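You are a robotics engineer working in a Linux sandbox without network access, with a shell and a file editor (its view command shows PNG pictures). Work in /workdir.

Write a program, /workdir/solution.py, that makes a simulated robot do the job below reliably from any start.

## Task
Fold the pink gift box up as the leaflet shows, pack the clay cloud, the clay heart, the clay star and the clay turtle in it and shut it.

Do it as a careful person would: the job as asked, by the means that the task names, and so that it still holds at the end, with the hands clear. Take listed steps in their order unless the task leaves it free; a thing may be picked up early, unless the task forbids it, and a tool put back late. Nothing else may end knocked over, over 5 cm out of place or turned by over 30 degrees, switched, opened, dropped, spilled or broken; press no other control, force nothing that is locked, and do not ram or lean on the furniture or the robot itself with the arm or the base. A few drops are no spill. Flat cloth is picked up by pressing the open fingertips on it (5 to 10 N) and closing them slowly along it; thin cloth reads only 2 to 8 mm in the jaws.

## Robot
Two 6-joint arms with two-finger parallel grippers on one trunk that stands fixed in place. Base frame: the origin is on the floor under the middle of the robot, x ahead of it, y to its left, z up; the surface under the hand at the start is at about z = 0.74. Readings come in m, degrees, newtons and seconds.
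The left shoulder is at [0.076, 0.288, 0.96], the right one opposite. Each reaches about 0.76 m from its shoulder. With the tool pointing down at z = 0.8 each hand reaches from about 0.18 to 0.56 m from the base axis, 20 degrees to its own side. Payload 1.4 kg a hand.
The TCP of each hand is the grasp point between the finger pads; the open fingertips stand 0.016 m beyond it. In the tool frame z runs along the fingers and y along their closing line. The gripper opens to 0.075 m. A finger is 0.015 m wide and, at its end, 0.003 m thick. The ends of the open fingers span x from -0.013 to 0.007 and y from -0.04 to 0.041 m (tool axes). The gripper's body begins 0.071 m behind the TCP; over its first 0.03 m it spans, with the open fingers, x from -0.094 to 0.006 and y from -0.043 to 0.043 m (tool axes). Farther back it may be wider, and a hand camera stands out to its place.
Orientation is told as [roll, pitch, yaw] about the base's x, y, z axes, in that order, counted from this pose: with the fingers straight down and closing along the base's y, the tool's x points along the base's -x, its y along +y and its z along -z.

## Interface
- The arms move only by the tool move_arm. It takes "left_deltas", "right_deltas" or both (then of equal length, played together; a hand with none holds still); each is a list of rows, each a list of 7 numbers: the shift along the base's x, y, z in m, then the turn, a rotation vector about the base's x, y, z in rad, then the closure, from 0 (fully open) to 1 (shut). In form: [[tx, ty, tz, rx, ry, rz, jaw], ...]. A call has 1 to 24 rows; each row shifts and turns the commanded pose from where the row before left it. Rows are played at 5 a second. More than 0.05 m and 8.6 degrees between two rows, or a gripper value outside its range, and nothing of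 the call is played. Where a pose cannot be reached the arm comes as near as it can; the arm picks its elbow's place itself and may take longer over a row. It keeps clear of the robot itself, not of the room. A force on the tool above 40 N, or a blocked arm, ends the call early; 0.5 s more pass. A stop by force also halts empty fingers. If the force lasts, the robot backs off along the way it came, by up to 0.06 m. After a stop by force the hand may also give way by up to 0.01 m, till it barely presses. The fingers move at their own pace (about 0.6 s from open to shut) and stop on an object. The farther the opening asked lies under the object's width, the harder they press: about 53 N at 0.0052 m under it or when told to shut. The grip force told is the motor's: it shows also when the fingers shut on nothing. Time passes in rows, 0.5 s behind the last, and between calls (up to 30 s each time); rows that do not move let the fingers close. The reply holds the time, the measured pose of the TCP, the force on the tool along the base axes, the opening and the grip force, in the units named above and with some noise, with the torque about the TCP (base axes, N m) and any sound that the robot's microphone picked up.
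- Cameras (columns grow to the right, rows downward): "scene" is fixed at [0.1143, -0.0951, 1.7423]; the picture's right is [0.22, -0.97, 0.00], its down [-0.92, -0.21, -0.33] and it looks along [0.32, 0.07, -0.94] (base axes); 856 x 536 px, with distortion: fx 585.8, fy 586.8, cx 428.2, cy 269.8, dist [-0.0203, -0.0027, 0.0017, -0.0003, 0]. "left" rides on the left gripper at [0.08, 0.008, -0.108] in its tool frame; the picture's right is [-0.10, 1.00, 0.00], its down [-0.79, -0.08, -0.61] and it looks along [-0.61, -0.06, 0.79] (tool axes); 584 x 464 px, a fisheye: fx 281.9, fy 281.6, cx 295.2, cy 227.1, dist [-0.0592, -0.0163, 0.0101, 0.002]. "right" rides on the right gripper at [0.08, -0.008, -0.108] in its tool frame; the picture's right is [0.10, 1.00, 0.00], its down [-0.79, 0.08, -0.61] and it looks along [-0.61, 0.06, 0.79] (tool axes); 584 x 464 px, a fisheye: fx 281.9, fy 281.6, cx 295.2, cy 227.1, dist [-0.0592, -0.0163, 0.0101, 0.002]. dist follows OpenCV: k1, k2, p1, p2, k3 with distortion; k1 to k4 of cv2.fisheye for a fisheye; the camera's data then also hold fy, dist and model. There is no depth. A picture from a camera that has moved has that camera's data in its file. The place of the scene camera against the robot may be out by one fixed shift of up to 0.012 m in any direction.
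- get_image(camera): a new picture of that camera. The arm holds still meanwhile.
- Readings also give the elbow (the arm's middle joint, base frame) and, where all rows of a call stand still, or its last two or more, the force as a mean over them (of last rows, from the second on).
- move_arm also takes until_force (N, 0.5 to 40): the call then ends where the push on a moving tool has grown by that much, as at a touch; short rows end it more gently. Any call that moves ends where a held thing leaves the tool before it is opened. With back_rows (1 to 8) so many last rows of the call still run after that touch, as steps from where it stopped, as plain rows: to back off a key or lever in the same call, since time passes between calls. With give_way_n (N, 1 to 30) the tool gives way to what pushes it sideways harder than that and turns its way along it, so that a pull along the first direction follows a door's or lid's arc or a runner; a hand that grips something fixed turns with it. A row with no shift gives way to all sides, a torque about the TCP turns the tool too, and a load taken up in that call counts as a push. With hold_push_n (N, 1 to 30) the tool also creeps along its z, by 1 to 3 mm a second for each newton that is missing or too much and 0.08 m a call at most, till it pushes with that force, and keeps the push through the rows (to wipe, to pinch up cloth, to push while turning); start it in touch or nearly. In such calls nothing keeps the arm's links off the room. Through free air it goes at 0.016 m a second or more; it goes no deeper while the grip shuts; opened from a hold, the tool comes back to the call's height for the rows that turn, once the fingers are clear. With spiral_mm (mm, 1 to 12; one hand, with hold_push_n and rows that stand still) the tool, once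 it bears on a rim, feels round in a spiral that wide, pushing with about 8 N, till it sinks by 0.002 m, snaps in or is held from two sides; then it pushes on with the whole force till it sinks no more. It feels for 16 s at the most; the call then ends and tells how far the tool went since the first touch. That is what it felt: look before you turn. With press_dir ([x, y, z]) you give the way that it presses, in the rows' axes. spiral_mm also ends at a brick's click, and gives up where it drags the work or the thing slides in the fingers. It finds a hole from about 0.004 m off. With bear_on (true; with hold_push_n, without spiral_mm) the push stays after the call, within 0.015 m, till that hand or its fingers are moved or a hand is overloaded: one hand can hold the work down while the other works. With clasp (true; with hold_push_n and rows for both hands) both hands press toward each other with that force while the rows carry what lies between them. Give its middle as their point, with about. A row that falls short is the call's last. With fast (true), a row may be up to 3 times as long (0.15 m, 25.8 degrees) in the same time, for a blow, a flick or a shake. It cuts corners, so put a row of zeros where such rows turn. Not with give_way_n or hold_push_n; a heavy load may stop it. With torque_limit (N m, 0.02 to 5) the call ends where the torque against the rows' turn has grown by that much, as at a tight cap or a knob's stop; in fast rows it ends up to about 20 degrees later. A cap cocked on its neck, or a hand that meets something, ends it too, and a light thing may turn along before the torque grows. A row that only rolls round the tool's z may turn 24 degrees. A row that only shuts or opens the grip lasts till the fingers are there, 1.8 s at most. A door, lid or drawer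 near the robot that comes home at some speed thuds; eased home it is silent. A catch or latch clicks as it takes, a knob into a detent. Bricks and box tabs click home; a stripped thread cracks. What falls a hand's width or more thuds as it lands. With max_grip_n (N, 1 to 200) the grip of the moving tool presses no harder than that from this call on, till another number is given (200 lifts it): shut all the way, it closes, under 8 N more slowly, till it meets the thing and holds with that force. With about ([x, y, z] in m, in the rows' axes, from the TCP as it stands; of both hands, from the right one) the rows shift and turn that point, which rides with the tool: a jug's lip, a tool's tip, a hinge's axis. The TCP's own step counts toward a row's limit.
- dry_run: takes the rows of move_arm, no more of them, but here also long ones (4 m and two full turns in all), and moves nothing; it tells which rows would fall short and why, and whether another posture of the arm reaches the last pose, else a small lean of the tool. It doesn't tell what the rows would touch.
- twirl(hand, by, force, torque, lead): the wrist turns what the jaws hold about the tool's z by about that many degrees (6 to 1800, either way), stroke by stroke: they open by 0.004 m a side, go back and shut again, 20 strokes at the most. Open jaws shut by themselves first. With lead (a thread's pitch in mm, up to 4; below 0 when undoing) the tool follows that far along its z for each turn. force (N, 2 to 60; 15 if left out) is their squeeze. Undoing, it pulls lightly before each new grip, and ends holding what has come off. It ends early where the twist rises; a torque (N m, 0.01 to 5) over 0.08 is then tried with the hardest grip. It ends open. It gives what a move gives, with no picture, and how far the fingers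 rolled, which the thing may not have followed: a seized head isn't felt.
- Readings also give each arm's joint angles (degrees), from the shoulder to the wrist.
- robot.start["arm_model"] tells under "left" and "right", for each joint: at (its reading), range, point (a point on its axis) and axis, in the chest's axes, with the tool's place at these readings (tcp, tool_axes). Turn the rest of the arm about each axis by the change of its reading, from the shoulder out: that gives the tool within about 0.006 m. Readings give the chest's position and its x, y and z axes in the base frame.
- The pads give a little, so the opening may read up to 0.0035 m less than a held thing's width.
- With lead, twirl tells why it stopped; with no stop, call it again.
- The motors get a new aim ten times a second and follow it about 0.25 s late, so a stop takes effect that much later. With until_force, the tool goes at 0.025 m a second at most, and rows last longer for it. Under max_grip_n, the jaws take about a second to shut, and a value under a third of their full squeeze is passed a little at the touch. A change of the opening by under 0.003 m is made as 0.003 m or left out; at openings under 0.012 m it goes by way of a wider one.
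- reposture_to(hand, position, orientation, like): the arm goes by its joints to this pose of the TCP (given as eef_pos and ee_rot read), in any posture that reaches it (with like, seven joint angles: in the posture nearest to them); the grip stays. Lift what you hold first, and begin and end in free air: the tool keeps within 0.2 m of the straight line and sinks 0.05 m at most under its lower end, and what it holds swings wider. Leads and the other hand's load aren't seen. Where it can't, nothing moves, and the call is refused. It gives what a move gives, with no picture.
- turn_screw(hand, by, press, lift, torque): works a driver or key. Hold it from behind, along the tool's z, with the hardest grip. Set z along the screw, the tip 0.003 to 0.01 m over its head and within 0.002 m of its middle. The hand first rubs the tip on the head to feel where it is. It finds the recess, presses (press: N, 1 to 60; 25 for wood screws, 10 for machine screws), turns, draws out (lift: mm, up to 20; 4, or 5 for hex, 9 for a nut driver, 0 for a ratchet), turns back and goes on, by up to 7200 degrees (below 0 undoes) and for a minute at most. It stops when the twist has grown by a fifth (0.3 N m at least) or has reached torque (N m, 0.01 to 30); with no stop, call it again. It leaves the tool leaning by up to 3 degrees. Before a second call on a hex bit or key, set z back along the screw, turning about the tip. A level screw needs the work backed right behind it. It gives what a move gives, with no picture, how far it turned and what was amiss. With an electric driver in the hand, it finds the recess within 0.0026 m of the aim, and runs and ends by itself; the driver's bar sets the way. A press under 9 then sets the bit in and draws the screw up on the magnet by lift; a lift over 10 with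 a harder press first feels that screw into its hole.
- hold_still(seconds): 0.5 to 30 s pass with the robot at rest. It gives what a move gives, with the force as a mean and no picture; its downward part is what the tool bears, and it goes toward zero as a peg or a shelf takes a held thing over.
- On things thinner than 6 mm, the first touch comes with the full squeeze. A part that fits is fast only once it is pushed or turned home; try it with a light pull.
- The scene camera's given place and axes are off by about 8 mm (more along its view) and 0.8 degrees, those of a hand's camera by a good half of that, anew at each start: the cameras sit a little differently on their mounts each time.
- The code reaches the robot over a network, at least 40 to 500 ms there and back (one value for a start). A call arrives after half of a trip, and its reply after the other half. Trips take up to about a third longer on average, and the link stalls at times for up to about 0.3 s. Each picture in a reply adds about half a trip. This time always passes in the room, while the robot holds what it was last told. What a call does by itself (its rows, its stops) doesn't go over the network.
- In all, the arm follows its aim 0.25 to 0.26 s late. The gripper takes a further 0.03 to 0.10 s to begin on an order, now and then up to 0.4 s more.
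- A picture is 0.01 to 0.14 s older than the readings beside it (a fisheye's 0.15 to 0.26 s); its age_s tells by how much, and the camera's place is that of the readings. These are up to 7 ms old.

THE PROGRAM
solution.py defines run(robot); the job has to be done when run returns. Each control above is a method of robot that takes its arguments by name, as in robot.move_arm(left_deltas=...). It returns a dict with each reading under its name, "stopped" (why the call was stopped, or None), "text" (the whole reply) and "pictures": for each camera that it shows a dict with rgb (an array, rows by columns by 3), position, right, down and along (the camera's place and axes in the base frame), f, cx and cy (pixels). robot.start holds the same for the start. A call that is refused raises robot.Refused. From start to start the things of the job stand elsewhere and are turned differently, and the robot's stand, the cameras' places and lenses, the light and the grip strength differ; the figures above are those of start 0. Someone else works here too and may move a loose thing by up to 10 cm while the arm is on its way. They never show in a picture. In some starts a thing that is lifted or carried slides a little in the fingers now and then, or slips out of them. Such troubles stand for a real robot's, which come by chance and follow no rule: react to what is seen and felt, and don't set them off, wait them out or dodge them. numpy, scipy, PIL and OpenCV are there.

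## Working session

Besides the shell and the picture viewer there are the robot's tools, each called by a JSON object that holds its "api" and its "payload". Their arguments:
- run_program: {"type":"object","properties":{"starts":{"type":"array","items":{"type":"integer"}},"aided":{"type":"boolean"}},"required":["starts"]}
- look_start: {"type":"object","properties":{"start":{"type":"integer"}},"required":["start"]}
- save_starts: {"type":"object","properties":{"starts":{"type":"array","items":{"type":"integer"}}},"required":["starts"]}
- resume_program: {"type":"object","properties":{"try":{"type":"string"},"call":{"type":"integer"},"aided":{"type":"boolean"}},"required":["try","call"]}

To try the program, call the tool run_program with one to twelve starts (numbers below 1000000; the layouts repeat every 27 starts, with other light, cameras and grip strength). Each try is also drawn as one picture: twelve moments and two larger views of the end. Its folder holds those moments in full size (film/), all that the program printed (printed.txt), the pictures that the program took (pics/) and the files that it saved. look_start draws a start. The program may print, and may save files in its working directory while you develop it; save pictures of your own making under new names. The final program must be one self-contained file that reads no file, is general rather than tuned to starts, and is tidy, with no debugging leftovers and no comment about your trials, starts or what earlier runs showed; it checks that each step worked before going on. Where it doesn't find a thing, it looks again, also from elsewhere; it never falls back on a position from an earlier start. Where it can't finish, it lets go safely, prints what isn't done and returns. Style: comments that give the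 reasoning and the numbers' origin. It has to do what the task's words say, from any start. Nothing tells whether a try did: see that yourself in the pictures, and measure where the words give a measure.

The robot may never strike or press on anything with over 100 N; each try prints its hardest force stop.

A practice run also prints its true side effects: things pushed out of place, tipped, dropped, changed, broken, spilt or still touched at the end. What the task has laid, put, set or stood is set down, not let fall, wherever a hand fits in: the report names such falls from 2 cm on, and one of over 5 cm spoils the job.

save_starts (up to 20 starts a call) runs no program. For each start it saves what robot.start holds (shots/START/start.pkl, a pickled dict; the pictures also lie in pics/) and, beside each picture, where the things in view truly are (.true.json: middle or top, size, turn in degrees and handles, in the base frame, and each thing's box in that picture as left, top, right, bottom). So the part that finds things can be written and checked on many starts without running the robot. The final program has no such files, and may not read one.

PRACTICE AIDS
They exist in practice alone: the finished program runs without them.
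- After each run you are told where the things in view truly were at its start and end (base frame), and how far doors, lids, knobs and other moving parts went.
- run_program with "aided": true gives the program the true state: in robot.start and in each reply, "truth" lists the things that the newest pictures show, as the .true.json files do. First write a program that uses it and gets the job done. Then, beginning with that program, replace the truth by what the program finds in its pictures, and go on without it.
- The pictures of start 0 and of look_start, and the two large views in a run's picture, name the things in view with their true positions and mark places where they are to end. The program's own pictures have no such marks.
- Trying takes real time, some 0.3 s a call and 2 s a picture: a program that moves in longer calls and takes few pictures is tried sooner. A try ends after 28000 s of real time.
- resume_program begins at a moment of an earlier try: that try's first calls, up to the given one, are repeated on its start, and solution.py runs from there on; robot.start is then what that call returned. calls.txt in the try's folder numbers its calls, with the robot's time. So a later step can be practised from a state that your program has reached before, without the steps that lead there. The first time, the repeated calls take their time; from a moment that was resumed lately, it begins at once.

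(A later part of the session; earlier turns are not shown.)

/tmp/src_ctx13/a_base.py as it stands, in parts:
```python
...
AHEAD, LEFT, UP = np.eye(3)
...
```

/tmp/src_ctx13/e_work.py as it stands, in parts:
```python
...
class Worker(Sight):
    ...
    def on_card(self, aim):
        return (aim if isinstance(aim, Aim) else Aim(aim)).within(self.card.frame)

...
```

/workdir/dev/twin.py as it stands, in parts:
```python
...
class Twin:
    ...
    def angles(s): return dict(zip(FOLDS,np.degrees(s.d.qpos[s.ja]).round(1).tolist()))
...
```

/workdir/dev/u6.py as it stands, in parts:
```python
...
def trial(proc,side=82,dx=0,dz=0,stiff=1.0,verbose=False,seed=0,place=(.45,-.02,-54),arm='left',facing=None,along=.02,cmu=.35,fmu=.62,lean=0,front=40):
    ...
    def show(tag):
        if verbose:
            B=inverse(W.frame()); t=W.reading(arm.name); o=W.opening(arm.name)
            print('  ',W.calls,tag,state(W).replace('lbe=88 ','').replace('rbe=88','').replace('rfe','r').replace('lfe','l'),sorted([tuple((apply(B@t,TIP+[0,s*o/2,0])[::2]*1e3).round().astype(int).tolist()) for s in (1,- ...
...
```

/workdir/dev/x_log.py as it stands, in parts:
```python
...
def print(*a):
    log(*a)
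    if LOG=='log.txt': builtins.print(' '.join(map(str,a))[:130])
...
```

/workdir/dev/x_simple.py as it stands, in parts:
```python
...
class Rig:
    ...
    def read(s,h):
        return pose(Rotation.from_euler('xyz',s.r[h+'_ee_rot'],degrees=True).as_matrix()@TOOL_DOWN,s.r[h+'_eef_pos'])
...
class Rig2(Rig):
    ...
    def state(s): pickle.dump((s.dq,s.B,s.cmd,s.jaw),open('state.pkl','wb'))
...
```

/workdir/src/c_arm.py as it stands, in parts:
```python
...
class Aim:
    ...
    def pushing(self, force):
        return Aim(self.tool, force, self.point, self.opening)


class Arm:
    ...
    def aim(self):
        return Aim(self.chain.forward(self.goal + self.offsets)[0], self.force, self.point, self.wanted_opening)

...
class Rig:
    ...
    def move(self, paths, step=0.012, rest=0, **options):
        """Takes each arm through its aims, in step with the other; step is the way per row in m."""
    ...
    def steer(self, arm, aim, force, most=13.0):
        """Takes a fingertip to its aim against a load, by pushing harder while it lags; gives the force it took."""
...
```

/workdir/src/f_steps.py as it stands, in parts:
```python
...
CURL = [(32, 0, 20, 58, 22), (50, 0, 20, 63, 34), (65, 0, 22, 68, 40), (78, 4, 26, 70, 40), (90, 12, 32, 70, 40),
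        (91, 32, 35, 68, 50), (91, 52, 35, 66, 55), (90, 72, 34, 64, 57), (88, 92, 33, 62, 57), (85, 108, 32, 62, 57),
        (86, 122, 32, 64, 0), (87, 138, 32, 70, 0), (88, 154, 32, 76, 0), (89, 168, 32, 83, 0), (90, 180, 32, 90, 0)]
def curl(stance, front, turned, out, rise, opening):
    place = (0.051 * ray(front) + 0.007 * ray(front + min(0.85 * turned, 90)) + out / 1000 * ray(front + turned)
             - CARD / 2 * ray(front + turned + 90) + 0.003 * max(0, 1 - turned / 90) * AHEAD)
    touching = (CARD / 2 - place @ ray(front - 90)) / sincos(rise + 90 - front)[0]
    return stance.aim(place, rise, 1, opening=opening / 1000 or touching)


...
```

```bash
cd /workdir && cat src/g_job.py; cat dev/u6.py; cat /tmp/t1.py
```

```text
# ---------------------------------------------------------------------------
# The figures, and the job as a whole
# ---------------------------------------------------------------------------
FIGURES = ("cloud", "heart", "star", "turtle")
YAWS = np.arange(0, 360, 15)
LOAD = [(0, 0, 0.004, 0.015)]  # a figure between the fingers, as a ball
# How far a hand may lean to get at a far figure, and how far short of its middle it may take it.
REACHES = [(lean, 0) for lean in (0, 12, 24, 33, 41, 48, 55)] + [(48, 0.006), (55, 0.006), (55, 0.012)]
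FIGURE_GRIP = 12
WALLS = np.array([0.07, 0.072])  # half the room inside the box


def grasps(places, yaws, lean):
    """Poses that have the middle of the pads at a figure's flanks, and the fingers' lowest corner on the table."""
    sin, cos = sincos(yaws)
    behind = np.interp(lean, [0, 54], [0.011, -0.002]) * np.column_stack([cos, sin, 0 * sin])
    # From 50 degrees on the camera would lie lower than the fingertips.
    corners = (places - behind) * [1, 1, 0] + (TABLE + np.interp(lean, [49, 55], [0, 0.007])) * UP
    return upright(corners, yaws, lean) @ shift([-0.006, 0, 0])


def raised(tool, height):
    """A hand that leans far is near the end of its reach, so it also draws back as it rises."""
    level = tool[..., :3, 2] * [1, 1, 0]
    return shift(height * (UP - level * np.interp(norm(level), [0.45, 0.7], [0, 0.7])[..., None])) @ tool


class Packer(Folder):
    def best_pose(self, arm, name, tools, opening, costs):
        """Of these poses at the table, the best one, and its score."""
        margins = np.min([self.margin(arm, raised(tools, height)) for height in (0.01, 0.07)]
                         + [(arm.spare(tools) + 2) / 15], 0)
        hand, figures, best = hand_balls(opening), self.figure_balls(name), (-np.inf, None)
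        other = self.other(arm)
        parked = other.balls(other.solve(parking(other))[0])
        for index in np.argsort(np.where(margins > 0, costs - margins, np.inf))[:200]:
            if margins[index] <= 0 or margins[index] - costs[index] <= best[0]:
                break
            balls = arm.balls(arm.solve(tools[index])[0], hand)
            margin = min(margins[index], apart(balls, figures) / 0.008 + 0.5, apart(balls, parked) / 0.04 - 1.5,
                         (self.from_room(balls[:, :3]) - balls[:, 3]).min() / 0.02,
                         self.card.clearance(balls[balls[:, 2] - balls[:, 3] > TABLE + 0.012]) / 0.009)
            if margin > 0 and margin - costs[index] > best[0]:
                best = margin - costs[index], tools[index]
        return best

    def plan_carry(self, name, spots, costs, arms):
        """A hand, a grasp, and where it sets the figure down; it leans alike both times, so the figure lands flat."""
        figure, plans = self.figures[name], []
        awkward = np.array([figure.awkwardness(yaw) for yaw in YAWS])
        places, yaws = np.repeat(spots, len(YAWS[::2]), 0), np.tile(YAWS[::2], len(spots))
        for arm, (lean, short) in itertools.product(arms, REACHES):
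            turns = np.abs((YAWS - np.degrees(np.arctan2(*-arm.tool[1::-1, 0])) + 180) % 360 - 180) / 900
            tools = grasps(figure.place - short * unit(figure.place - arm.chain.foot - figure.place[2] * UP), YAWS, lean)
            first, grasp = self.best_pose(arm, name, tools, 0.07,
                                          awkward + turns + self.fickle * self.chance.random(len(YAWS)))
            if grasp is not None:
                second, down = self.best_pose(arm, name, grasps(places, yaws, lean), 0.048,
                                              np.repeat(costs, len(YAWS[::2])))
                if down is not None:
                    plans.append((first + second - lean / 50 - short / 0.01, arm, grasp, down))
        if not plans:
            raise Trouble(f"no way to carry the {name}")
        return max(plans, key=lambda plan: plan[0])[1:]

    def carry(self, name, targets):
        """Takes a figure to the best of the spots that targets() gives with their costs."""
        def over(tool):
            """The camera is to see the figure from above, also when the hand leans."""
            return raised(tool, np.interp(tool[2, 2], [-1, -0.6], [0.05, 0.095]))

        arm, grasp, down = self.plan_carry(name, *targets(), self.arms)
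        self.park(self.other(arm))
        for _ in range(4):
            self.travel(arm, over(grasp), 0.07)
            self.figures[name].spread = 0.05
            if name not in self.look(arm, strict=False):
                raise Trouble(f"the {name} is not where it was seen")
            arm, grasp, down = self.plan_carry(name, *targets(), [arm])
            if norm(gap(over(grasp), arm.tool) * [1, 1, 1, 0.03, 0.03, 0.03]) < 0.03:
                break
        self.move({arm: Aim(raised(grasp, 0.022))}, rest=1)
        self.settle(arm, 0.002)
        self.touch_down(arm, grasp)
        self.taken.add(name)
        try:
            self.jaws(arm, 0, max_grip_n=FIGURE_GRIP)
            self.wait(0.7)
            self.check_figure(arm, name)
            self.move({arm: Aim(raised(grasp, 0.03))})
            self.check_figure(arm, name)
            inside = self.in_box(down[:3, 3])
            self.travel(arm, raised(down, 0.07 if inside else 0.03), load=LOAD)
            self.check_figure(arm, name)
            self.settle(arm, 0.003)
            self.touch_down(arm, shift(CARD * inside * UP) @ down)
            self.jaws(arm, min(OPEN, arm.opening + 0.014))
        finally:
            self.taken.discard(name)
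            self.figures[name].place[:2], self.figures[name].spread = apply(arm.tool, TIP)[:2], 0.05
        self.move({arm: [Aim(raised(down, 0.025)), Aim(over(down))]})
        self.look(arm, strict=False)

    def touch_down(self, arm, tool):
        """The figures are domes, and are held only at their very foot; so the fingertips feel for the table."""
        self.move({arm: [Aim(raised(tool, 0.008)), Aim(tool), Aim(tool, -3 * UP)]}, step=0.008, rest=2)
        self.move({arm: Aim(shift(min(0, arm.tool[2, 3] - tool[2, 3]) * UP) @ tool)})

    @staticmethod
    def check_figure(arm, name):
        if not 0.012 < arm.opening < 0.06:
            raise Trouble(f"the {name} is not in the {arm.name} hand")

    def in_box(self, place):
        return self.locked and (np.abs(apply(inverse(self.card.frame), place)[:2]) < WALLS).all()

    def put_aside(self, name):
        """The card needs the whole middle of the table. A hand takes the figure as far to the left as it can."""
        def targets():
            spots = np.array(list(itertools.product(np.arange(0.24, 0.5, 0.025), np.arange(
                self.left_end, self.figures[name].place[1] + 0.03, -0.025), [TABLE + FIGURE_HEIGHT / 2]))).reshape(-1, 3)
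            others = cdist(spots, self.figure_balls(name)[:, :3]).min(1, initial=1)
            card = np.array([self.card.clearance(np.array([[*spot, 0]])) for spot in spots])
            spots = spots[(others > 0.07) & (card > 0.045) & (self.from_room(spots) > 0.055)]
            if not len(spots):
                raise Trouble(f"no free place for the {name}")
            # Short of the left end, any place will do from which the left hand can take it on.
            onward = 4 * np.maximum(0, norm((spots - self.left.chain.foot)[:, :2]) - 0.42)
            there = spots[:, 1] > self.aside + 0.02
            return spots, np.where(there, 3 * (self.left_end - spots[:, 1]), 0.65 + onward) + spots[:, 0]

        self.carry(name, targets)

    def pack(self, name):
        shape = self.shape()
        corners = np.array([(x, y, FIGURE_HEIGHT / 2) for x in (-0.028, 0.03) for y in (-0.031, 0.031)])
        if not any(self.in_box(figure.place) for figure in self.figures.values()):
            arm = self.arms[int(self.figures[name].place[1] < 0)]
            ways = [Way(arm, upright(np.array([[0, -0.03, 0.01], [0, 0.03, 0.01], [0, 0, 0.09]]), yaw, lean), [shape] * 3,
                        0.045, ["floor"]) for yaw in range(0, 360, 30) for lean in (0, 12)]
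            self.bring(self.choose(ways, slides=self.any_slides()))
        self.let_go()

        def targets():
            spots = np.array([corner + [x, y, 0] for corner in corners for x in (-0.007, 0, 0.007) for y in (-0.007, 0, 0.007)])
            spots = apply(self.card.frame, spots)
            others = cdist(spots, self.figure_balls(name)[:, :3]).min(1, initial=1)
            # The corners far from the hand are filled first, and well out, so that room is left for the rest.
            costs = 2 * (spots - self.card.frame[:3, 3]) @ unit(self.figures[name].place - self.card.frame[:3, 3]) \
                - 12 * norm((spots - self.card.frame[:3, 3])[:, :2]) + 40 * np.maximum(0, 0.055 - others)
            return spots[others > 0.04], costs[others > 0.04]

        self.carry(name, targets)


class Job(Packer):
    def __init__(self, robot):
        super().__init__(robot)
        self.left_end = None  # as far to the left as the table is known to go

    def views(self, arm):
        """Poses from which a hand sees the table from several sides, and then whatever stands at its back."""
        s = arm.side
        return [upright([0.4, 0.12 * s, 0.93], 0, 20), upright([0.38, 0.13 * s, 0.85], -65 * s, 20),
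                upright([0.4, 0.08 * s, 0.86], 0, 35, 90 * s), upright([0.4, 0.05 * s, 0.86], -20 * s, 0),
                upright([0.42, 0.08 * s, 0.98], 12 * s, 52), upright([0.42, 0.3 * s, 0.98], -8 * s, 52)]

    def survey(self):
        """Finds blank, figures and leaflet. The blank's known cut also shows how the arms' readings err."""
        self.park(*self.arms)
        pictures = [self.picture(None)]
        for arm in self.arms:
            for tool in self.views(arm):
                self.travel(arm, tool, OPEN)
                pictures.append(self.picture(arm))
            self.park(arm)
            self.mount_camera(arm, [picture for picture in pictures if picture.arm is arm])
        self.find_blank(pictures[:2] + pictures[7:] + pictures[2:7])
        for picture in pictures:
            self.spot_figures(picture)
        self.bounds(self.find_leaflet(pictures))

    def bounds(self, printed):
        """Room and table go at least as far to the left as the things on it, and the leaflet's print."""
        seen = [figure.place[1] + 0.06 for figure in self.figures.values()]
        room = max(*seen, *printed[:, 1], self.card.rims()[:, 1].max() + 0.03)
        self.wall, self.left_end = max(self.wall, room), min(0.41, room - 0.06)
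        self.aside = min(0.27, self.left_end - 0.09)

    def look_round(self):
        """After trouble: the card from the scene's camera and from both hands, and the figures anew."""
        self.park(*self.arms)
        for figure in self.figures.values():
            figure.spread = 0.05
        self.look(None, strict=False, far=0.24, turned=177)
        for arm in self.arms:
            for lean, yaw in ((25, -45), (10, -20), (20, 0)):
                place = np.clip(self.card.frame[:3, 3] + [-0.03, 0.09 * arm.side, 0.2], [0.3, -0.25, 0], [0.46, 0.2, 1])
                with contextlib.suppress(Trouble):
                    self.travel(arm, upright(place, yaw * arm.side, lean), OPEN)
                    self.look(arm, far=0.24, turned=177)
                    break
            self.park(arm)

    def withdraw(self):
        """Takes the load off both hands, lowers the card or a figure to what is under it, and lets everything go."""
        holder, self.holder = self.holder, None
        for arm in sorted(self.arms, key=lambda arm: bool(holder) and arm is holder.arm):
            with contextlib.suppress(Trouble):
                self.move({arm: Aim(arm.tool, opening=arm.wanted_opening)})
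                if holder and arm is holder.arm:
                    self.move({arm: Aim(self.card.frames[holder.wall] @ holder.grip)})
                elif arm.wanted_opening == 0 and arm.opening > 0.016:
                    self.move({arm: Aim(shift((TABLE - apply(arm.tool, TIP)[2]) * UP) @ arm.tool)}, until_force=8)
            with contextlib.suppress(Trouble):
                if apply(arm.tool, TIP)[2] < TABLE + 0.07 or self.card and self.card.clearance(arm.balls()) < 0.012:
                    self.open_and_leave(arm)
                arm.rebase()

    def next_step(self):
        """What the card and the figures call for next, in the leaflet's order: its name, the deed, and its creases."""
        if self.card is None:
            return "finding the things", self.survey, []
        angles = self.card.angles
        if not self.taken and len(self.figures) < len(FIGURES):
            return "finding the figures", self.look_round, []
        if max(angles.values()) < 10:
            for name in sorted(self.figures, key=lambda name: -self.figures[name].place[1]):
                if self.figures[name].place[1] < self.aside:
                    return f"putting the {name} aside", lambda: self.put_aside(name), []
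        if not self.locked:
            low, high = sorted(SIDES, key=angles.get)
            if angles[high] < 45:
                return "raising the first side", self.first_side, SIDES
            if angles[low] < 68:
                name = low if angles[high] >= 68 else high
                return f"raising the {name}", lambda: self.side(name), SIDES
            ears = [name for name in FOLDS if name.endswith("ear") and angles[name] < (77 if "back" in name else 66)]
            if ears:
                return f"folding {len(ears)} ears", lambda: self.ears(ears), ears
            if angles["front"] < 20:
                return "raising the front", self.raise_front, ["front"]
            return "rolling the front over", self.front, ["front", "rim", "inner"]
        if not self.taken:
            if angles["back"] < 30:
                return "raising the back", self.back, ["back"]
            for name, least, top in (("left wing", 72, 143), ("right wing", 72, 143), ("flap", 76, 152)):
                if angles[name] < least:
                    return f"bending the {name}", lambda: self.lid_flap(name, top), [name]
            for name in sorted(self.figures, key=lambda name: self.figures[name].place[1]):
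                if not self.in_box(self.figures[name].place):
                    return f"packing the {name}", lambda: self.pack(name), []
            self.taken = set(FIGURES)
        if angles["back"] + angles["lid"] < 172:
            return "shutting the lid", self.shut, ["back", "lid"]
        return None

    def work(self):
        """Does the job; gives the step that could not be done, if any."""
        tries = collections.Counter()
        while step := self.next_step():
            name, deed, creases = step
            if tries[name] == 5:
                return name
            self.fickle = 0.12 * tries[name]
            tries[name] += 1
            try:
                deed()
            except Trouble as trouble:
                print(f"Trouble in {name}: {trouble}")
                self.withdraw()
                if self.card:
                    self.believe(self.card, 0.02, creases, 30)
                    with contextlib.suppress(Trouble):
                        self.look_round()
        return None


def run(robot):
    job = Job(robot)
    undone = job.work()
    job.withdraw()
    with contextlib.suppress(Trouble):
        job.park(*job.arms)
    print(f"Not done: {undone}, and what follows it." if undone else "The box is folded, packed and shut.")
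exec(open('/workdir/dev/tw.py').read())
# curl only, on a heavy floor
def trial(proc,side=82,dx=0,dz=0,stiff=1.0,verbose=False,seed=0,place=(.45,-.02,-54),arm='left',facing=None,along=.02,cmu=.35,fmu=.62,lean=0,front=40):
    ang={'left side':side,'right side':side+1,'left back ear':88,'left front ear':82,'right front ear':83,'right back ear':88,'front':front}
    W=Twin(5,box=place_at(*place),angles=ang,figs=FAR,err=0,stiff=stiff,cmu=cmu,fmu=fmu); W.m.body('floor').mass[:]=2.5; W.run(.3); W.start['truth']=W.truth(); J=Folder(W)
    arm=getattr(J,arm); J.park(J.other(arm))
    stance=max((Stance('front',f,lean,along) for f in (1,-1)),key=lambda s:min(arm.spare(J.on_card(curl(s,*c)).tool) for c in CURL))
    J.travel(arm,J.card.frame@shift([.04*-1,0,0])@curl(stance,*CURL[0]).tool,.022)
    J.card=J.card.at(J.card.frame@shift([dx/1e3,0,dz/1e3]))
    def show(tag):
        if verbose:
            B=inverse(W.frame()); t=W.reading(arm.name); o=W.opening(arm.name)
            print('  ',W.calls,tag,state(W).replace('lbe=88 ','').replace('rbe=88','').replace('rfe','r').replace('lfe','l'),sorted([tuple((apply(B@t,TIP+[0,s*o/2,0])[::2]*1e3).round().astype(int).tolist()) for s in (1,-1)]),(B[:3,:3]@arm.force)[::2].round(1),{k.replace('left ','l').replace('right ','r').replace('front ear','fe'):v for k,v in W.contacts(.8).items()})
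    try: proc(J,arm,stance,show,W)
    except Trouble as e: print('Trouble',e)
    return W
def old(J,arm,stance,show,W):
    force=np.zeros(3)
    for step in CURL:
        force=J.steer(arm,J.on_card(curl(stance,*step)),force); show(step)
    arm.wanted_opening=0; J.move({arm:arm.aim.pushing(4*UP)},rest=5,max_grip_n=60); show('squeeze')
if __name__=='__main__' and len(sys.argv)>1:
    t=time.time(); trial(old,dx=3.7,verbose=True); print(time.time()-t)
exec(open('/workdir/dev/u6.py').read().replace("len(sys.argv)>1","0"))
T1=[(32, 0, 20, 58, 22), (50, 0, 20, 63, 34), (65, 0, 22, 68, 40), (78, 4, 26, 72, 40), (90, 12, 32, 74, 40),
    (91,32,35,72,50),(91,52,35,70,55),(90,72,34,68,55),(88,92,33,66,55),(85,108,32,66,55),(86,122,32,68,0),(87,138,32,72,0),(88,154,32,78,0),(89,168,32,84,0),(90,180,32,90,0)]
def make(T,most=13):
    def proc(J,arm,stance,show,W):
        force=np.zeros(3); W.top=0
        for step in T:
            force=J.steer(arm,J.on_card(curl(stance,*step)),force,most); show(step); W.top=max(W.top,W.angles()['rim'])
        W.before=state(W); arm.wanted_opening=0; J.move({arm:arm.aim.pushing(2*UP)},rest=5,max_grip_n=30); show('squeeze')
    return proc
def summary(T,**k):
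    W=trial(make(T),**k); a=W.angles(); print(k,'top rim %.0f end %.0f/%.0f/%.0f sides %.0f %.0f'%(W.top,a['front'],a['rim'],a['inner'],a['left side'],a['right side']),'LATCH' if W.latched else '',W.calls,flush=True)
if __name__=='__main__':
  k=int(sys.argv[1])
  if k==0: trial(make(T1),dx=0,side=87,cmu=.7,stiff=1.1,verbose=True)
  for side in ((81,85),(87,90))[k]:
    for dx,dz in ((4,0),(-4,0),(0,3),(0,-3)): summary(T1,side=side,dx=dx,dz=dz,cmu=.7,stiff=1.1)
```

```bash
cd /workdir
cat > /tmp/t2.py <<'EOF'
exec(open('/workdir/dev/u6.py').read().replace("len(sys.argv)>1","0"))
def table(rmin):
    a=lambda t,xs,ys: float(np.interp(t,xs,ys))
    T=[(32, 0, 24, 58, 22), (50, 0, 26, 63, 34), (65, 0, 30, 68, 40), (78, 4, 36, 70, 40)]
    for front,t,rise,op in ((88,12,70,40),(89,32,68,45),(89,52,66,50),(89,70,64,50),(88,86,62,50),(87,102,62,50),(87,118,64,0),(87,134,68,0),(88,150,74,0),(89,166,82,0),(90,180,90,0)):
        T.append((front,t,a(t,[12,32,52,70,86,102,118,134,150,166,180],[40,35,rmin+10,rmin+3,rmin,rmin+2,rmin+6,rmin+12,rmin+18,36,36]),rise,op))
    return T
def make(T,most=22):
    def proc(J,arm,stance,show,W):
        force=np.zeros(3); W.top=0
        for step in T:
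            force=J.steer(arm,J.on_card(curl(stance,*step)),force,most); show(step); W.top=max(W.top,W.angles()['rim'])
        W.before=state(W); arm.wanted_opening=0; J.move({arm:arm.aim.pushing(2*UP)},rest=5,max_grip_n=30); show('squeeze')
    return proc
def summary(T,**k):
    W=trial(make(T),**k); a=W.angles(); print(k,'top rim %.0f end %.0f/%.0f/%.0f sides %.0f %.0f'%(W.top,a['front'],a['rim'],a['inner'],a['left side'],a['right side']),'LATCH' if W.latched else '',W.calls,flush=True)
if __name__=='__main__':
  k=int(sys.argv[1])
  trial(make(table((18,13)[k])),dx=0,side=81,cmu=.7,stiff=1.1,verbose=True)
EOF
cat dev/two.sh; dev/two.sh "python /tmp/t2.py 0" "python /tmp/t2.py 1" 2>&1 | cut -c1-260
```

```text
#!/bin/bash
# runs two commands at once
cd /workdir; (timeout 560 bash -c "$1" > /tmp/a.txt 2>&1 & timeout 560 bash -c "$2" > /tmp/b.txt 2>&1; wait); cat /tmp/a.txt; echo -----; cat /tmp/b.txt
   3 (32, 0, 24, 58, 22) front=42 ls=81 l=82 rs=82 r=83  [(-175, 31), (-156, 43)] [0. 0.] {}
   6 (50, 0, 26, 63, 34) front=54 ls=81 l=82 rs=82 r=83  [(-171, 49), (-141, 64)] [ 1.1 -0.1] {'tab-1|lfinger-1': 1.2}
   9 (65, 0, 30, 68, 40) front=63 rim=5 inner=4 ls=81 l=84 rs=82 r=84  [(-161, 64), (-124, 79)] [1.4 0.7] {'tab-1|lfinger-1': 1.5}
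   12 (78, 4, 36, 70, 40) front=74 rim=7 inner=6 ls=80 l=86 rs=81 r=86  [(-141, 79), (-104, 93)] [2.  1.3] {'lfinger-1|inner': 2.5}
   15 (88, 12, 40.0, 70, 40) front=88 rim=8 inner=6 ls=80 l=89 rs=82 r=89  [(-116, 85), (-79, 99)] [3.2 1.2] {'lfinger-1|inner': 2.9}
   18 (89, 32, 35.0, 68, 45) front=91 rim=17 inner=14 ls=81 l=93 rs=82 r=93  [(-99, 78), (-58, 96)] [ 4.6 -2.5] {'lfinger-1|inner': 5.6, 'front|lfe': 1.9, 'front|rfe': 2.7}
   21 (89, 52, 28.0, 66, 50) front=92 rim=32 inner=16 ls=81 l=96 rs=81 r=95  [(-90, 64), (-46, 86)] [ 3.3 -5.6] {'lfinger-1|inner': 5.9, 'front|rfe': 1.7, 'rim|lfe': 0.8}
   24 (89, 70, 21.0, 64, 50) front=89 rim=43 inner=21 ls=82 l=93 rs=82 r=93  [(-90, 51), (-46, 75)] [ 0.3 -8.5] {'lfinger-1|inner': 8.0, 'rim|lfe': 0.9}
   27 (88, 86, 18.0, 62, 50) front=81 rim=63 inner=24 ls=83 l=88 rs=83 r=88  [(-94, 39), (-50, 65)] [-2.4 -9.8] {'lfinger-1|inner': 9.0, 'front|lfe': 1.5, 'inner|lfe': 4.0, 'inner|rfe': 3.7}
   30 (87, 102, 20.0, 62, 50) front=81 rim=59 inner=40 ls=83 l=88 rs=83 r=88  [(-94, 32), (-50, 58)] [ -3.1 -12.1] {'lfinger-1|inner': 12.7, 'front|lfe': 1.3, 'inner|lfe': 11.6, 'inner|rfe': 11.1}
   33 (87, 118, 24.0, 64, 0) front=83 rim=43 inner=72 ls=84 l=88 rs=83 r=88  [(-87, 34), (-55, 50)] [  1.1 -18.6] {'front|lfinger1': 16.0, 'lfinger-1|inner': 18.8, 'front|rfe': 2.5, 'inner|lfe': 12.3, 'inner|rfe': 32.1}
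   36 (87, 134, 30.0, 68, 0) front=87 rim=69 inner=79 ls=88 l=89 rs=88 r=89  [(-86, 13), (-55, 25)] [-6.3 -5.1] {'lfinger-1|inner': 7.3, 'front|lfe': 3.0, 'front|rfe': 2.5, 'inner|lfe': 6.7, 'inner|rfe': 3.5}
   39 (88, 150, 36.0, 74, 0) front=87 rim=70 inner=80 ls=88 l=89 rs=88 r=89  [(-84, 16), (-57, 24)] [-5.8 -4.8] {'lfinger-1|inner': 7.1, 'front|lfe': 1.0, 'front|rfe': 1.0, 'inner|lfe': 4.4, 'inner|rfe': 4.8}
   42 (89, 166, 36.0, 82, 0) front=88 rim=78 inner=88 ls=88 l=90 rs=88 r=90  [(-83, 14), (-64, 17)] [-4.9 -5.3] {'front|lfinger1': 1.5, 'lfinger-1|inner': 7.1, 'rim|lfe': 1.8, 'rim|rfe': 1.9, 'inner|lfe': 3.7, 'inner|rfe': 3.7}
   45 (90, 180, 36.0, 90, 0) front=90 rim=89 inner=92 ls=89 l=90 rs=89 r=90  [(-84, 10), (-74, 10)] [-4.9 -1.8] {'lfinger-1|inner': 4.7, 'rim|lfe': 3.6, 'rim|rfe': 3.4, 'inner|lfe': 1.7, 'inner|rfe': 1.7}
   46 squeeze front=90 rim=89 inner=92 ls=90 l=90 rs=90 r=90  [(-83, 10), (-73, 10)] [0. 2.] {'front|lfinger1': 30.2, 'lfinger-1|inner': 29.9, 'rim|lfe': 2.1, 'rim|rfe': 2.0}
-----
   3 (32, 0, 24, 58, 22) front=42 ls=81 l=82 rs=82 r=83  [(-175, 31), (-156, 43)] [0. 0.] {}
   6 (50, 0, 26, 63, 34) front=54 ls=81 l=82 rs=82 r=83  [(-171, 49), (-141, 64)] [ 1.1 -0.1] {'tab-1|lfinger-1': 1.2}
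   9 (65, 0, 30, 68, 40) front=63 rim=5 inner=4 ls=81 l=84 rs=82 r=84  [(-161, 64), (-124, 79)] [1.4 0.7] {'tab-1|lfinger-1': 1.5}
   12 (78, 4, 36, 70, 40) front=74 rim=7 inner=6 ls=80 l=86 rs=81 r=86  [(-141, 79), (-104, 93)] [2.  1.3] {'lfinger-1|inner': 2.5}
   15 (88, 12, 40.0, 70, 40) front=88 rim=8 inner=6 ls=80 l=89 rs=82 r=89  [(-116, 85), (-79, 99)] [3.2 1.2] {'lfinger-1|inner': 2.9}
   18 (89, 32, 35.0, 68, 45) front=91 rim=17 inner=14 ls=81 l=93 rs=82 r=93  [(-99, 78), (-58, 96)] [ 4.6 -2.5] {'lfinger-1|inner': 5.6, 'front|lfe': 1.9, 'front|rfe': 2.7}
   21 (89, 52, 23.0, 66, 50) front=92 rim=32 inner=16 ls=81 l=95 rs=81 r=95  [(-91, 63), (-47, 86)] [ 2.9 -6.2] {'lfinger-1|inner': 6.1, 'front|rfe': 1.0, 'rim|lfe': 0.8}
   24 (89, 70, 16.0, 64, 50) front=90 rim=42 inner=20 ls=83 l=94 rs=83 r=93  [(-95, 49), (-51, 73)] [ 0.2 -9.6] {'lfinger-1|inner': 9.2, 'rim|lfe': 0.9}
   27 (88, 86, 13.0, 62, 50) front=77 rim=70 inner=23 ls=84 l=87 rs=84 r=87  [(-103, 37), (-58, 62)] [ -2.2 -11. ] {'lfinger-1|inner': 10.3, 'inner|lfe': 1.9, 'inner|rfe': 1.6}
   30 (87, 102, 15.0, 62, 50) front=79 rim=68 inner=30 ls=84 l=90 rs=84 r=90  [(-100, 33), (-56, 58)] [ -0.8 -14.7] {'lfinger-1|inner': 15.3, 'inner|lfe': 12.2, 'inner|rfe': 11.4}
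   33 (87, 118, 19.0, 64, 0) front=85 rim=44 inner=66 ls=84 l=95 rs=84 r=95  [(-86, 38), (-56, 52)] [  2.  -19.8] {'front|lfinger1': 27.5, 'lfinger-1|inner': 30.8, 'inner|lfe': 31.4, 'inner|rfe': 22.8}
   36 (87, 134, 25.0, 68, 0) front=90 rim=42 inner=66 ls=85 l=103 rs=85 r=102  [(-83, 38), (-52, 51)] [  5.8 -21.1] {'front|lfinger1': 29.9, 'lfinger-1|inner': 26.0, 'inner|lfe': 27.9, 'inner|rfe': 16.2}
   39 (88, 150, 31.0, 74, 0) front=92 rim=29 inner=84 ls=85 l=103 rs=85 r=101  [(-82, 38), (-50, 48)] [  7.5 -20.6] {'front|lfinger1': 47.2, 'lfinger-1|inner': 37.7, 'front|lfe': 1.2, 'front|rfe': 1.7, 'inner|lfe': 54.0, 'inner|rfe': 25.8}
   42 (89, 166, 36.0, 82, 0) front=88 rim=84 inner=85 ls=90 l=89 rs=90 r=89  [(-83, 1), (-63, 3)] [ 3.4 -9.7] {'front|lfinger1': 5.3, 'tab-1|lfinger-1': 5.3, 'inner|lfe': 2.5, 'inner|rfe': 2.5}
   45 (90, 180, 36.0, 90, 0) front=90 rim=89 inner=91 ls=90 l=90 rs=90 r=90  [(-83, 16), (-73, 16)] [-0.1  0.5] {'lfinger-1|inner': 0.9, 'rim|lfe': 0.9}
   46 squeeze front=90 rim=89 inner=91 ls=90 l=90 rs=90 r=90  [(-83, 16), (-73, 16)] [0. 2.] {'front|lfinger1': 29.8, 'lfinger-1|inner': 30.3}
```

```bash
cd /workdir && cat > /tmp/t3.py <<'EOF'
exec(open('/tmp/t2.py').read().split("if __name__")[0])
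def make(T,most=16):
    def proc(J,arm,stance,show,W):
        force=np.zeros(3); W.top=0; W.worst=0
        for step in T:
            force=J.steer(arm,J.on_card(curl(stance,*step)),force,most); show(step); W.top=max(W.top,W.angles()['rim']); W.worst=max(W.worst,W.angles()['inner'])
        W.before=state(W); arm.wanted_opening=0; J.move({arm:arm.aim.pushing(2*UP)},rest=5,max_grip_n=30); show('squeeze')
    return proc
def summary(T,**k):
    W=trial(make(T),cmu=.72,stiff=1.1,**k); a=W.angles(); print(k,'top rim %.0f inner %.0f end %.0f/%.0f/%.0f sides %.0f %.0f'%(W.top,W.worst,a['front'],a['rim'],a['inner'],a['left side'],a['right side']),'LATCH' if W.latched else '',W.calls,flush=True)
if __name__=='__main__':
  k=int(sys.argv[1])
  for name,T in ((('old',CURL),('r24',table(24))),(('r18',table(18)),('r21',table(21))))[k]:
    print(name)
    for side in (82,85,90):
      for dx,dz in ((4,0),(-4,0),(0,3)): summary(T,side=side,dx=dx,dz=dz)
EOF
dev/two.sh "python /tmp/t3.py 0" "python /tmp/t3.py 1" 2>&1 | cut -c1-260
```

```text
old
{'side': 82, 'dx': 4, 'dz': 0} top rim 50 inner 134 end 89/41/137 sides 81 81  46
{'side': 82, 'dx': -4, 'dz': 0} top rim 52 inner 130 end 90/40/137 sides 88 83  46
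{'side': 82, 'dx': 0, 'dz': 3} top rim 49 inner 128 end 89/33/124 sides 82 82  48
{'side': 85, 'dx': 4, 'dz': 0} top rim 94 inner 91 end 90/89/92 sides 90 90 LATCH 48
{'side': 85, 'dx': -4, 'dz': 0} top rim 94 inner 91 end 89/89/91 sides 90 90 LATCH 46
{'side': 85, 'dx': 0, 'dz': 3} top rim 94 inner 82 end 90/89/91 sides 90 90 LATCH 43
{'side': 90, 'dx': 4, 'dz': 0} top rim 40 inner 15 end 48/38/12 sides 90 91  48
{'side': 90, 'dx': -4, 'dz': 0} top rim 95 inner 91 end 89/89/91 sides 90 91 LATCH 46
{'side': 90, 'dx': 0, 'dz': 3} top rim 96 inner 84 end 90/89/92 sides 90 91 LATCH 48
r24
Trouble stopped in row 1 (left hand): force [-14.  19.  36.] q=[-31.  33. 105.  24. 100. -69.]
{'side': 82, 'dx': 4, 'dz': 0} top rim 54 inner 19 end 92/51/15 sides 83 83  39
{'side': 82, 'dx': -4, 'dz': 0} top rim 89 inner 91 end 89/89/91 sides 90 90 LATCH 46
{'side': 82, 'dx': 0, 'dz': 3} top rim 70 inner 111 end 90/68/113 sides 89 89  46
{'side': 85, 'dx': 4, 'dz': 0} top rim 94 inner 91 end 91/89/91 sides 90 90 LATCH 47
{'side': 85, 'dx': -4, 'dz': 0} top rim 92 inner 91 end 89/89/91 sides 90 90 LATCH 46
{'side': 85, 'dx': 0, 'dz': 3} top rim 93 inner 91 end 90/89/92 sides 90 90 LATCH 46
Trouble stopped in row 1 (left hand): force [-15.  18.  37.] q=[-31.  33. 105.  23. 100. -69.]
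{'side': 90, 'dx': 4, 'dz': 0} top rim 59 inner 17 end 91/53/13 sides 90 91  38
{'side': 90, 'dx': -4, 'dz': 0} top rim 89 inner 91 end 89/89/91 sides 91 92 LATCH 46
{'side': 90, 'dx': 0, 'dz': 3} top rim 89 inner 91 end 90/89/91 sides 91 92 LATCH 46
-----
r18
{'side': 82, 'dx': 4, 'dz': 0} top rim 78 inner 100 end 91/89/91 sides 90 90 LATCH 48
{'side': 82, 'dx': -4, 'dz': 0} top rim 89 inner 91 end 89/89/92 sides 90 90 LATCH 46
{'side': 82, 'dx': 0, 'dz': 3} top rim 77 inner 101 end 90/89/92 sides 90 90 LATCH 46
{'side': 85, 'dx': 4, 'dz': 0} top rim 93 inner 91 end 90/89/92 sides 90 90 LATCH 47
{'side': 85, 'dx': -4, 'dz': 0} top rim 94 inner 91 end 89/89/92 sides 90 90 LATCH 46
{'side': 85, 'dx': 0, 'dz': 3} top rim 93 inner 82 end 90/89/91 sides 90 90 LATCH 46
{'side': 90, 'dx': 4, 'dz': 0} top rim 89 inner 94 end 90/89/91 sides 90 91 LATCH 47
{'side': 90, 'dx': -4, 'dz': 0} top rim 90 inner 91 end 89/89/91 sides 91 91 LATCH 46
{'side': 90, 'dx': 0, 'dz': 3} top rim 89 inner 91 end 90/89/92 sides 91 91 LATCH 46
r21
{'side': 82, 'dx': 4, 'dz': 0} top rim 59 inner 37 end 92/56/25 sides 84 84  48
{'side': 82, 'dx': -4, 'dz': 0} top rim 75 inner 105 end 89/89/91 sides 90 90 LATCH 46
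{'side': 82, 'dx': 0, 'dz': 3} top rim 76 inner 102 end 90/89/92 sides 90 89 LATCH 46
Trouble stopped in row 2 (left hand): force [-14.  19.  35.] q=[-31.  34. 103.  27.  99. -68.]
{'side': 85, 'dx': 4, 'dz': 0} top rim 55 inner 19 end 91/52/14 sides 85 86  38
{'side': 85, 'dx': -4, 'dz': 0} top rim 93 inner 91 end 89/89/91 sides 90 90 LATCH 46
{'side': 85, 'dx': 0, 'dz': 3} top rim 93 inner 81 end 90/89/92 sides 90 90 LATCH 46
{'side': 90, 'dx': 4, 'dz': 0} top rim 89 inner 91 end 90/89/91 sides 90 92 LATCH 47
{'side': 90, 'dx': -4, 'dz': 0} top rim 89 inner 91 end 89/89/91 sides 91 91 LATCH 46
{'side': 90, 'dx': 0, 'dz': 3} top rim 89 inner 91 end 90/89/91 sides 91 92 LATCH 46
```

```bash
cd /workdir && cat > /tmp/t4.py <<'EOF'
exec(open('/tmp/t3.py').read().split("\nif __name__")[0])
k=int(sys.argv[1])
if k==0: trial(make(table(24)),cmu=.72,stiff=1.1,side=90,dx=4,verbose=True)
else: trial(make(CURL),cmu=.72,stiff=1.1,side=90,dx=4,verbose=True)
EOF
dev/two.sh "python /tmp/t4.py 0" "python /tmp/t4.py 1" 2>&1 | cut -c1-260
```

```text
   5 (32, 0, 24, 58, 22) front=45 ls=89 l=86 rs=90 r=87  [(-169, 32), (-151, 44)] [ 0.7 -0.2] {}
   8 (50, 0, 26, 63, 34) front=56 rim=4 inner=3 ls=88 l=87 rs=90 r=88  [(-166, 50), (-135, 65)] [0.9 0.5] {'lfinger-1|inner': 1.1}
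   11 (65, 0, 30, 68, 40) front=65 rim=5 inner=5 ls=88 l=88 rs=90 r=88  [(-156, 65), (-119, 80)] [1.6 0.8] {'lfinger-1|inner': 1.7}
   14 (78, 4, 36, 70, 40) front=75 rim=6 inner=6 ls=89 l=88 rs=90 r=89  [(-140, 78), (-102, 91)] [2.3 1.2] {'lfinger-1|inner': 2.3, 'tab-1|lfinger-1': 1.1}
   16 (88, 12, 40.0, 70, 40) front=89 rim=8 inner=7 ls=89 l=89 rs=90 r=89  [(-114, 85), (-76, 99)] [3.1 1. ] {'lfinger-1|inner': 3.0}
   19 (89, 32, 35.0, 68, 45) front=91 rim=20 inner=15 ls=90 l=90 rs=91 r=90  [(-97, 77), (-56, 94)] [ 5.  -2.6] {'lfinger-1|inner': 5.9, 'front|lfe': 2.7, 'front|rfe': 2.7}
   22 (89, 52, 34.0, 66, 50) front=91 rim=37 inner=16 ls=90 l=90 rs=91 r=90  [(-87, 64), (-42, 86)] [ 4. -4.] {'lfinger-1|inner': 5.3, 'front|lfe': 1.5, 'front|rfe': 1.7}
   25 (89, 70, 27.0, 64, 50) front=91 rim=45 inner=17 ls=90 l=90 rs=91 r=90  [(-81, 54), (-37, 79)] [ 2.3 -6.6] {'rim|lfinger1': 1.9, 'lfinger-1|inner': 5.6, 'front|lfe': 1.1}
   28 (88, 86, 24.0, 62, 50) front=91 rim=46 inner=13 ls=90 l=90 rs=91 r=90  [(-79, 56), (-37, 82)] [  5.8 -14.9] {'rim|lfinger1': 22.7, 'lfinger-1|inner': 4.0, 'front|lfe': 5.5, 'front|rfe': 4.3}
   31 (87, 102, 26.0, 62, 50) front=91 rim=48 inner=8 ls=90 l=90 rs=91 r=90  [(-77, 57), (-35, 84)] [  7.4 -14.2] {'rim|lfinger1': 26.5, 'tab-1|lfinger-1': 2.0, 'front|lfe': 6.4, 'front|rfe': 6.4}
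   34 (87, 118, 30.0, 64, 0) front=91 rim=54 inner=7 ls=90 l=90 rs=91 r=90  [(-75, 58), (-41, 76)] [  8.2 -13.7] {'rim|lfinger1': 54.5, 'lfinger1|inner': 34.2, 'lfinger-1|inner': 0.9, 'front|lside': 1.2, 'front|lfe': 7.3, 'front|rside': 1.2, 'front|rfe': 7.5}
   37 (87, 134, 36.0, 68, 0) front=91 rim=59 inner=6 ls=90 l=90 rs=91 r=90  [(-75, 57), (-41, 72)] [  7.8 -14. ] {'rim|lfinger1': 62.8, 'lfinger1|inner': 39.5, 'front|lside': 1.3, 'front|lfe': 7.4, 'front|rside': 1.3, 'front|rfe': 7.4}
Trouble stopped in row 1 (left hand): force [-15.  18.  37.] q=[-31.  33. 105.  23. 100. -69.]
-----
   5 (32, 0, 20, 58, 22) front=46 ls=89 l=86 rs=90 r=87  [(-167, 29), (-149, 41)] [ 0.7 -0.3] {'tab1|lfinger-1': 1.3, 'tab-1|lfinger-1': 1.1}
   8 (50, 0, 20, 63, 34) front=57 rim=4 inner=3 ls=88 l=87 rs=90 r=88  [(-163, 44), (-133, 59)] [1.1 0.2] {'tab-1|lfinger-1': 1.1}
   11 (65, 0, 22, 68, 40) front=67 rim=6 inner=5 ls=88 l=88 rs=90 r=88  [(-153, 58), (-116, 72)] [1.6 0.9] {'lfinger-1|inner': 1.8}
   14 (78, 4, 26, 70, 40) front=76 rim=6 inner=5 ls=89 l=88 rs=90 r=89  [(-138, 68), (-100, 82)] [2.6 0.9] {'lfinger-1|inner': 3.3}
   17 (90, 12, 32, 70, 40) front=91 rim=8 inner=6 ls=89 l=90 rs=90 r=90  [(-113, 76), (-76, 89)] [3.8 1.1] {'lfinger-1|inner': 3.7}
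   20 (91, 32, 35, 68, 50) front=91 rim=21 inner=14 ls=90 l=90 rs=91 r=90  [(-106, 69), (-60, 87)] [ 7.  -1.6] {'lfinger-1|inner': 7.1, 'front|lfe': 4.5, 'front|rfe': 4.0}
   23 (91, 52, 35, 66, 55) front=91 rim=40 inner=15 ls=90 l=90 rs=91 r=90  [(-89, 60), (-40, 84)] [ 5.6 -1.7] {'lfinger-1|inner': 5.0, 'front|lfe': 2.9, 'front|rfe': 2.4}
   26 (90, 72, 34, 64, 57) front=91 rim=22 ls=90 l=90 rs=91 r=90  [(-79, 59), (-29, 87)] [ 8.  -9.7] {'rim|lfinger1': 25.9, 'lfinger1|inner': 14.5, 'front|lfe': 2.1, 'front|rfe': 1.4}
   29 (88, 92, 33, 62, 57) front=91 rim=31 inner=4 ls=90 l=90 rs=91 r=90  [(-78, 59), (-29, 88)] [  8.5 -13.5] {'rim|lfinger1': 49.5, 'lfinger1|inner': 26.6, 'front|lfe': 6.6, 'front|rfe': 6.6}
   32 (85, 108, 32, 62, 57) front=91 rim=34 inner=4 ls=90 l=90 rs=91 r=90  [(-78, 59), (-30, 90)] [  8.2 -13.7] {'rim|lfinger1': 55.0, 'lfinger1|inner': 28.6, 'front|lside': 0.9, 'front|lfe': 7.2, 'front|rside': 0.9, 'front|rfe': 7.1}
   35 (86, 122, 32, 64, 0) front=91 rim=30 ls=90 l=90 rs=91 r=90  [(-78, 59), (-39, 80)] [  8.2 -13.7] {'rim|lfinger1': 67.7, 'lfinger1|inner': 69.3, 'lfinger-1|inner': 30.0, 'front|lside': 1.2, 'front|lfe': 7.4, 'front|rside': 1.2, 'front|rfe': 7.3}
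   38 (87, 138, 32, 70, 0) front=91 rim=32 ls=90 l=90 rs=91 r=90  [(-76, 62), (-41, 77)] [  7.2 -14.2] {'lfinger1|inner': 35.1, 'lfinger-1|inner': 36.9, 'front|lfe': 6.9, 'front|rfe': 6.9}
   41 (88, 154, 32, 76, 0) front=91 rim=33 ls=90 l=90 rs=91 r=90  [(-72, 67), (-42, 77)] [  5.8 -14.9] {'lfinger1|inner': 41.9, 'lfinger-1|inner': 45.6, 'front|lfe': 6.5, 'front|rfe': 5.4}
   44 (89, 168, 32, 83, 0) front=91 rim=32 ls=90 l=90 rs=91 r=90  [(-69, 73), (-45, 78)] [  4.1 -15.4] {'lfinger1|inner': 43.5, 'lfinger-1|inner': 48.4, 'front|lfe': 3.7, 'front|rfe': 3.8}
   47 (90, 180, 32, 90, 0) front=91 rim=22 ls=90 l=90 rs=91 r=90  [(-73, 78), (-59, 79)] [  2.7 -15.7] {'lfinger1|inner': 33.6, 'lfinger-1|inner': 22.2, 'front|lfe': 1.5, 'front|rfe': 1.0}
   48 squeeze front=48 rim=38 inner=12 ls=90 l=88 rs=91 r=88  [(-115, 65), (-112, 65)] [0. 2.] {'lfinger1|inner': 34.6, 'lfinger-1|inner': 25.5}
```

```bash
cd /workdir && cat > /tmp/t5.py <<'EOF'
exec(open('/tmp/t3.py').read().split("\nif __name__")[0])
def tab(rmin,ops):
    T=table(rmin); return T[:5]+[(*c[:4],o) for c,o in zip(T[5:],ops)]+T[5+len(ops):]
if __name__=='__main__':
  k=int(sys.argv[1])
  for name,T in ((('r18 late',tab(18,(58,68,68,64,54))),('r21 late',tab(21,(58,68,68,64,54)))),(('r18 early',tab(18,(58,68,66,54,0))),('r21 early',tab(21,(58,68,66,54,0)))))[k]:
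    print(name)
    for side in (82,89):
      for dx,dz in ((6,0),(-6,0),(0,4),(0,-4),(3,3)): summary(T,side=side,dx=dx,dz=dz)
EOF
dev/two.sh "python /tmp/t5.py 0" "python /tmp/t5.py 1" 2>&1 | cut -c1-260
```

```text
r18 late
{'side': 82, 'dx': 6, 'dz': 0} top rim 89 inner 91 end 91/89/92 sides 90 90 LATCH 47
{'side': 82, 'dx': -6, 'dz': 0} top rim 93 inner 91 end 89/89/91 sides 90 90 LATCH 46
{'side': 82, 'dx': 0, 'dz': 4} top rim 8 inner 7 end 90/1/1 sides 82 83  44
{'side': 82, 'dx': 0, 'dz': -4} top rim 75 inner 104 end 90/75/105 sides 89 89  46
{'side': 82, 'dx': 3, 'dz': 3} top rim 8 inner 7 end 91/0/3 sides 82 83  45
{'side': 89, 'dx': 6, 'dz': 0} top rim 89 inner 95 end 90/89/92 sides 90 91 LATCH 47
{'side': 89, 'dx': -6, 'dz': 0} top rim 95 inner 92 end 91/89/91 sides 90 91 LATCH 46
{'side': 89, 'dx': 0, 'dz': 4} top rim 8 inner 7 end 90/0/0 sides 89 90  44
{'side': 89, 'dx': 0, 'dz': -4} top rim 89 inner 91 end 90/89/91 sides 90 90 LATCH 46
{'side': 89, 'dx': 3, 'dz': 3} top rim 8 inner 7 end 46/-0/0 sides 88 89  36
r21 late
{'side': 82, 'dx': 6, 'dz': 0} top rim 89 inner 91 end 91/89/92 sides 90 90 LATCH 47
{'side': 82, 'dx': -6, 'dz': 0} top rim 89 inner 92 end 89/89/92 sides 89 89 LATCH 46
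{'side': 82, 'dx': 0, 'dz': 4} top rim 8 inner 7 end 90/1/1 sides 82 82  44
{'side': 82, 'dx': 0, 'dz': -4} top rim 78 inner 103 end 90/89/91 sides 90 90 LATCH 46
{'side': 82, 'dx': 3, 'dz': 3} top rim 8 inner 7 end 91/0/0 sides 82 82  43
{'side': 89, 'dx': 6, 'dz': 0} top rim 89 inner 100 end 90/89/92 sides 90 91 LATCH 47
{'side': 89, 'dx': -6, 'dz': 0} top rim 95 inner 91 end 89/89/91 sides 91 91 LATCH 46
{'side': 89, 'dx': 0, 'dz': 4} top rim 8 inner 7 end 90/0/2 sides 88 90  45
{'side': 89, 'dx': 0, 'dz': -4} top rim 89 inner 95 end 90/89/91 sides 90 91 LATCH 46
{'side': 89, 'dx': 3, 'dz': 3} top rim 8 inner 7 end 46/-0/-0 sides 88 89  33
-----
r18 early
{'side': 82, 'dx': 6, 'dz': 0} top rim 68 inner 109 end 91/67/114 sides 89 89  47
{'side': 82, 'dx': -6, 'dz': 0} top rim 91 inner 92 end 90/89/92 sides 90 90 LATCH 46
{'side': 82, 'dx': 0, 'dz': 4} top rim 8 inner 7 end 90/0/0 sides 82 83  46
{'side': 82, 'dx': 0, 'dz': -4} top rim 88 inner 91 end 90/89/92 sides 90 90 LATCH 46
{'side': 82, 'dx': 3, 'dz': 3} top rim 8 inner 12 end 90/-2/6 sides 82 83  45
{'side': 89, 'dx': 6, 'dz': 0} top rim 95 inner 72 end 91/89/92 sides 90 90 LATCH 45
{'side': 89, 'dx': -6, 'dz': 0} top rim 95 inner 92 end 91/89/91 sides 90 91 LATCH 46
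{'side': 89, 'dx': 0, 'dz': 4} top rim 8 inner 7 end 90/0/0 sides 89 90  44
{'side': 89, 'dx': 0, 'dz': -4} top rim 94 inner 91 end 90/89/92 sides 90 90 LATCH 46
{'side': 89, 'dx': 3, 'dz': 3} top rim 8 inner 7 end 46/0/0 sides 88 89  29
r21 early
{'side': 82, 'dx': 6, 'dz': 0} top rim 74 inner 104 end 90/90/91 sides 90 90 LATCH 47
{'side': 82, 'dx': -6, 'dz': 0} top rim 89 inner 92 end 90/89/92 sides 90 90 LATCH 46
{'side': 82, 'dx': 0, 'dz': 4} top rim 8 inner 7 end 90/0/0 sides 82 82  46
{'side': 82, 'dx': 0, 'dz': -4} top rim 77 inner 104 end 90/89/91 sides 90 90 LATCH 46
{'side': 82, 'dx': 3, 'dz': 3} top rim 8 inner 7 end 89/-1/-1 sides 82 83  47
{'side': 89, 'dx': 6, 'dz': 0} top rim 94 inner 91 end 90/89/92 sides 90 91 LATCH 47
{'side': 89, 'dx': -6, 'dz': 0} top rim 95 inner 91 end 90/89/91 sides 90 90 LATCH 44
{'side': 89, 'dx': 0, 'dz': 4} top rim 8 inner 7 end 90/-1/1 sides 89 90  44
{'side': 89, 'dx': 0, 'dz': -4} top rim 94 inner 91 end 90/89/92 sides 90 91 LATCH 45
{'side': 89, 'dx': 3, 'dz': 3} top rim 8 inner 7 end 46/0/0 sides 88 89  29
```

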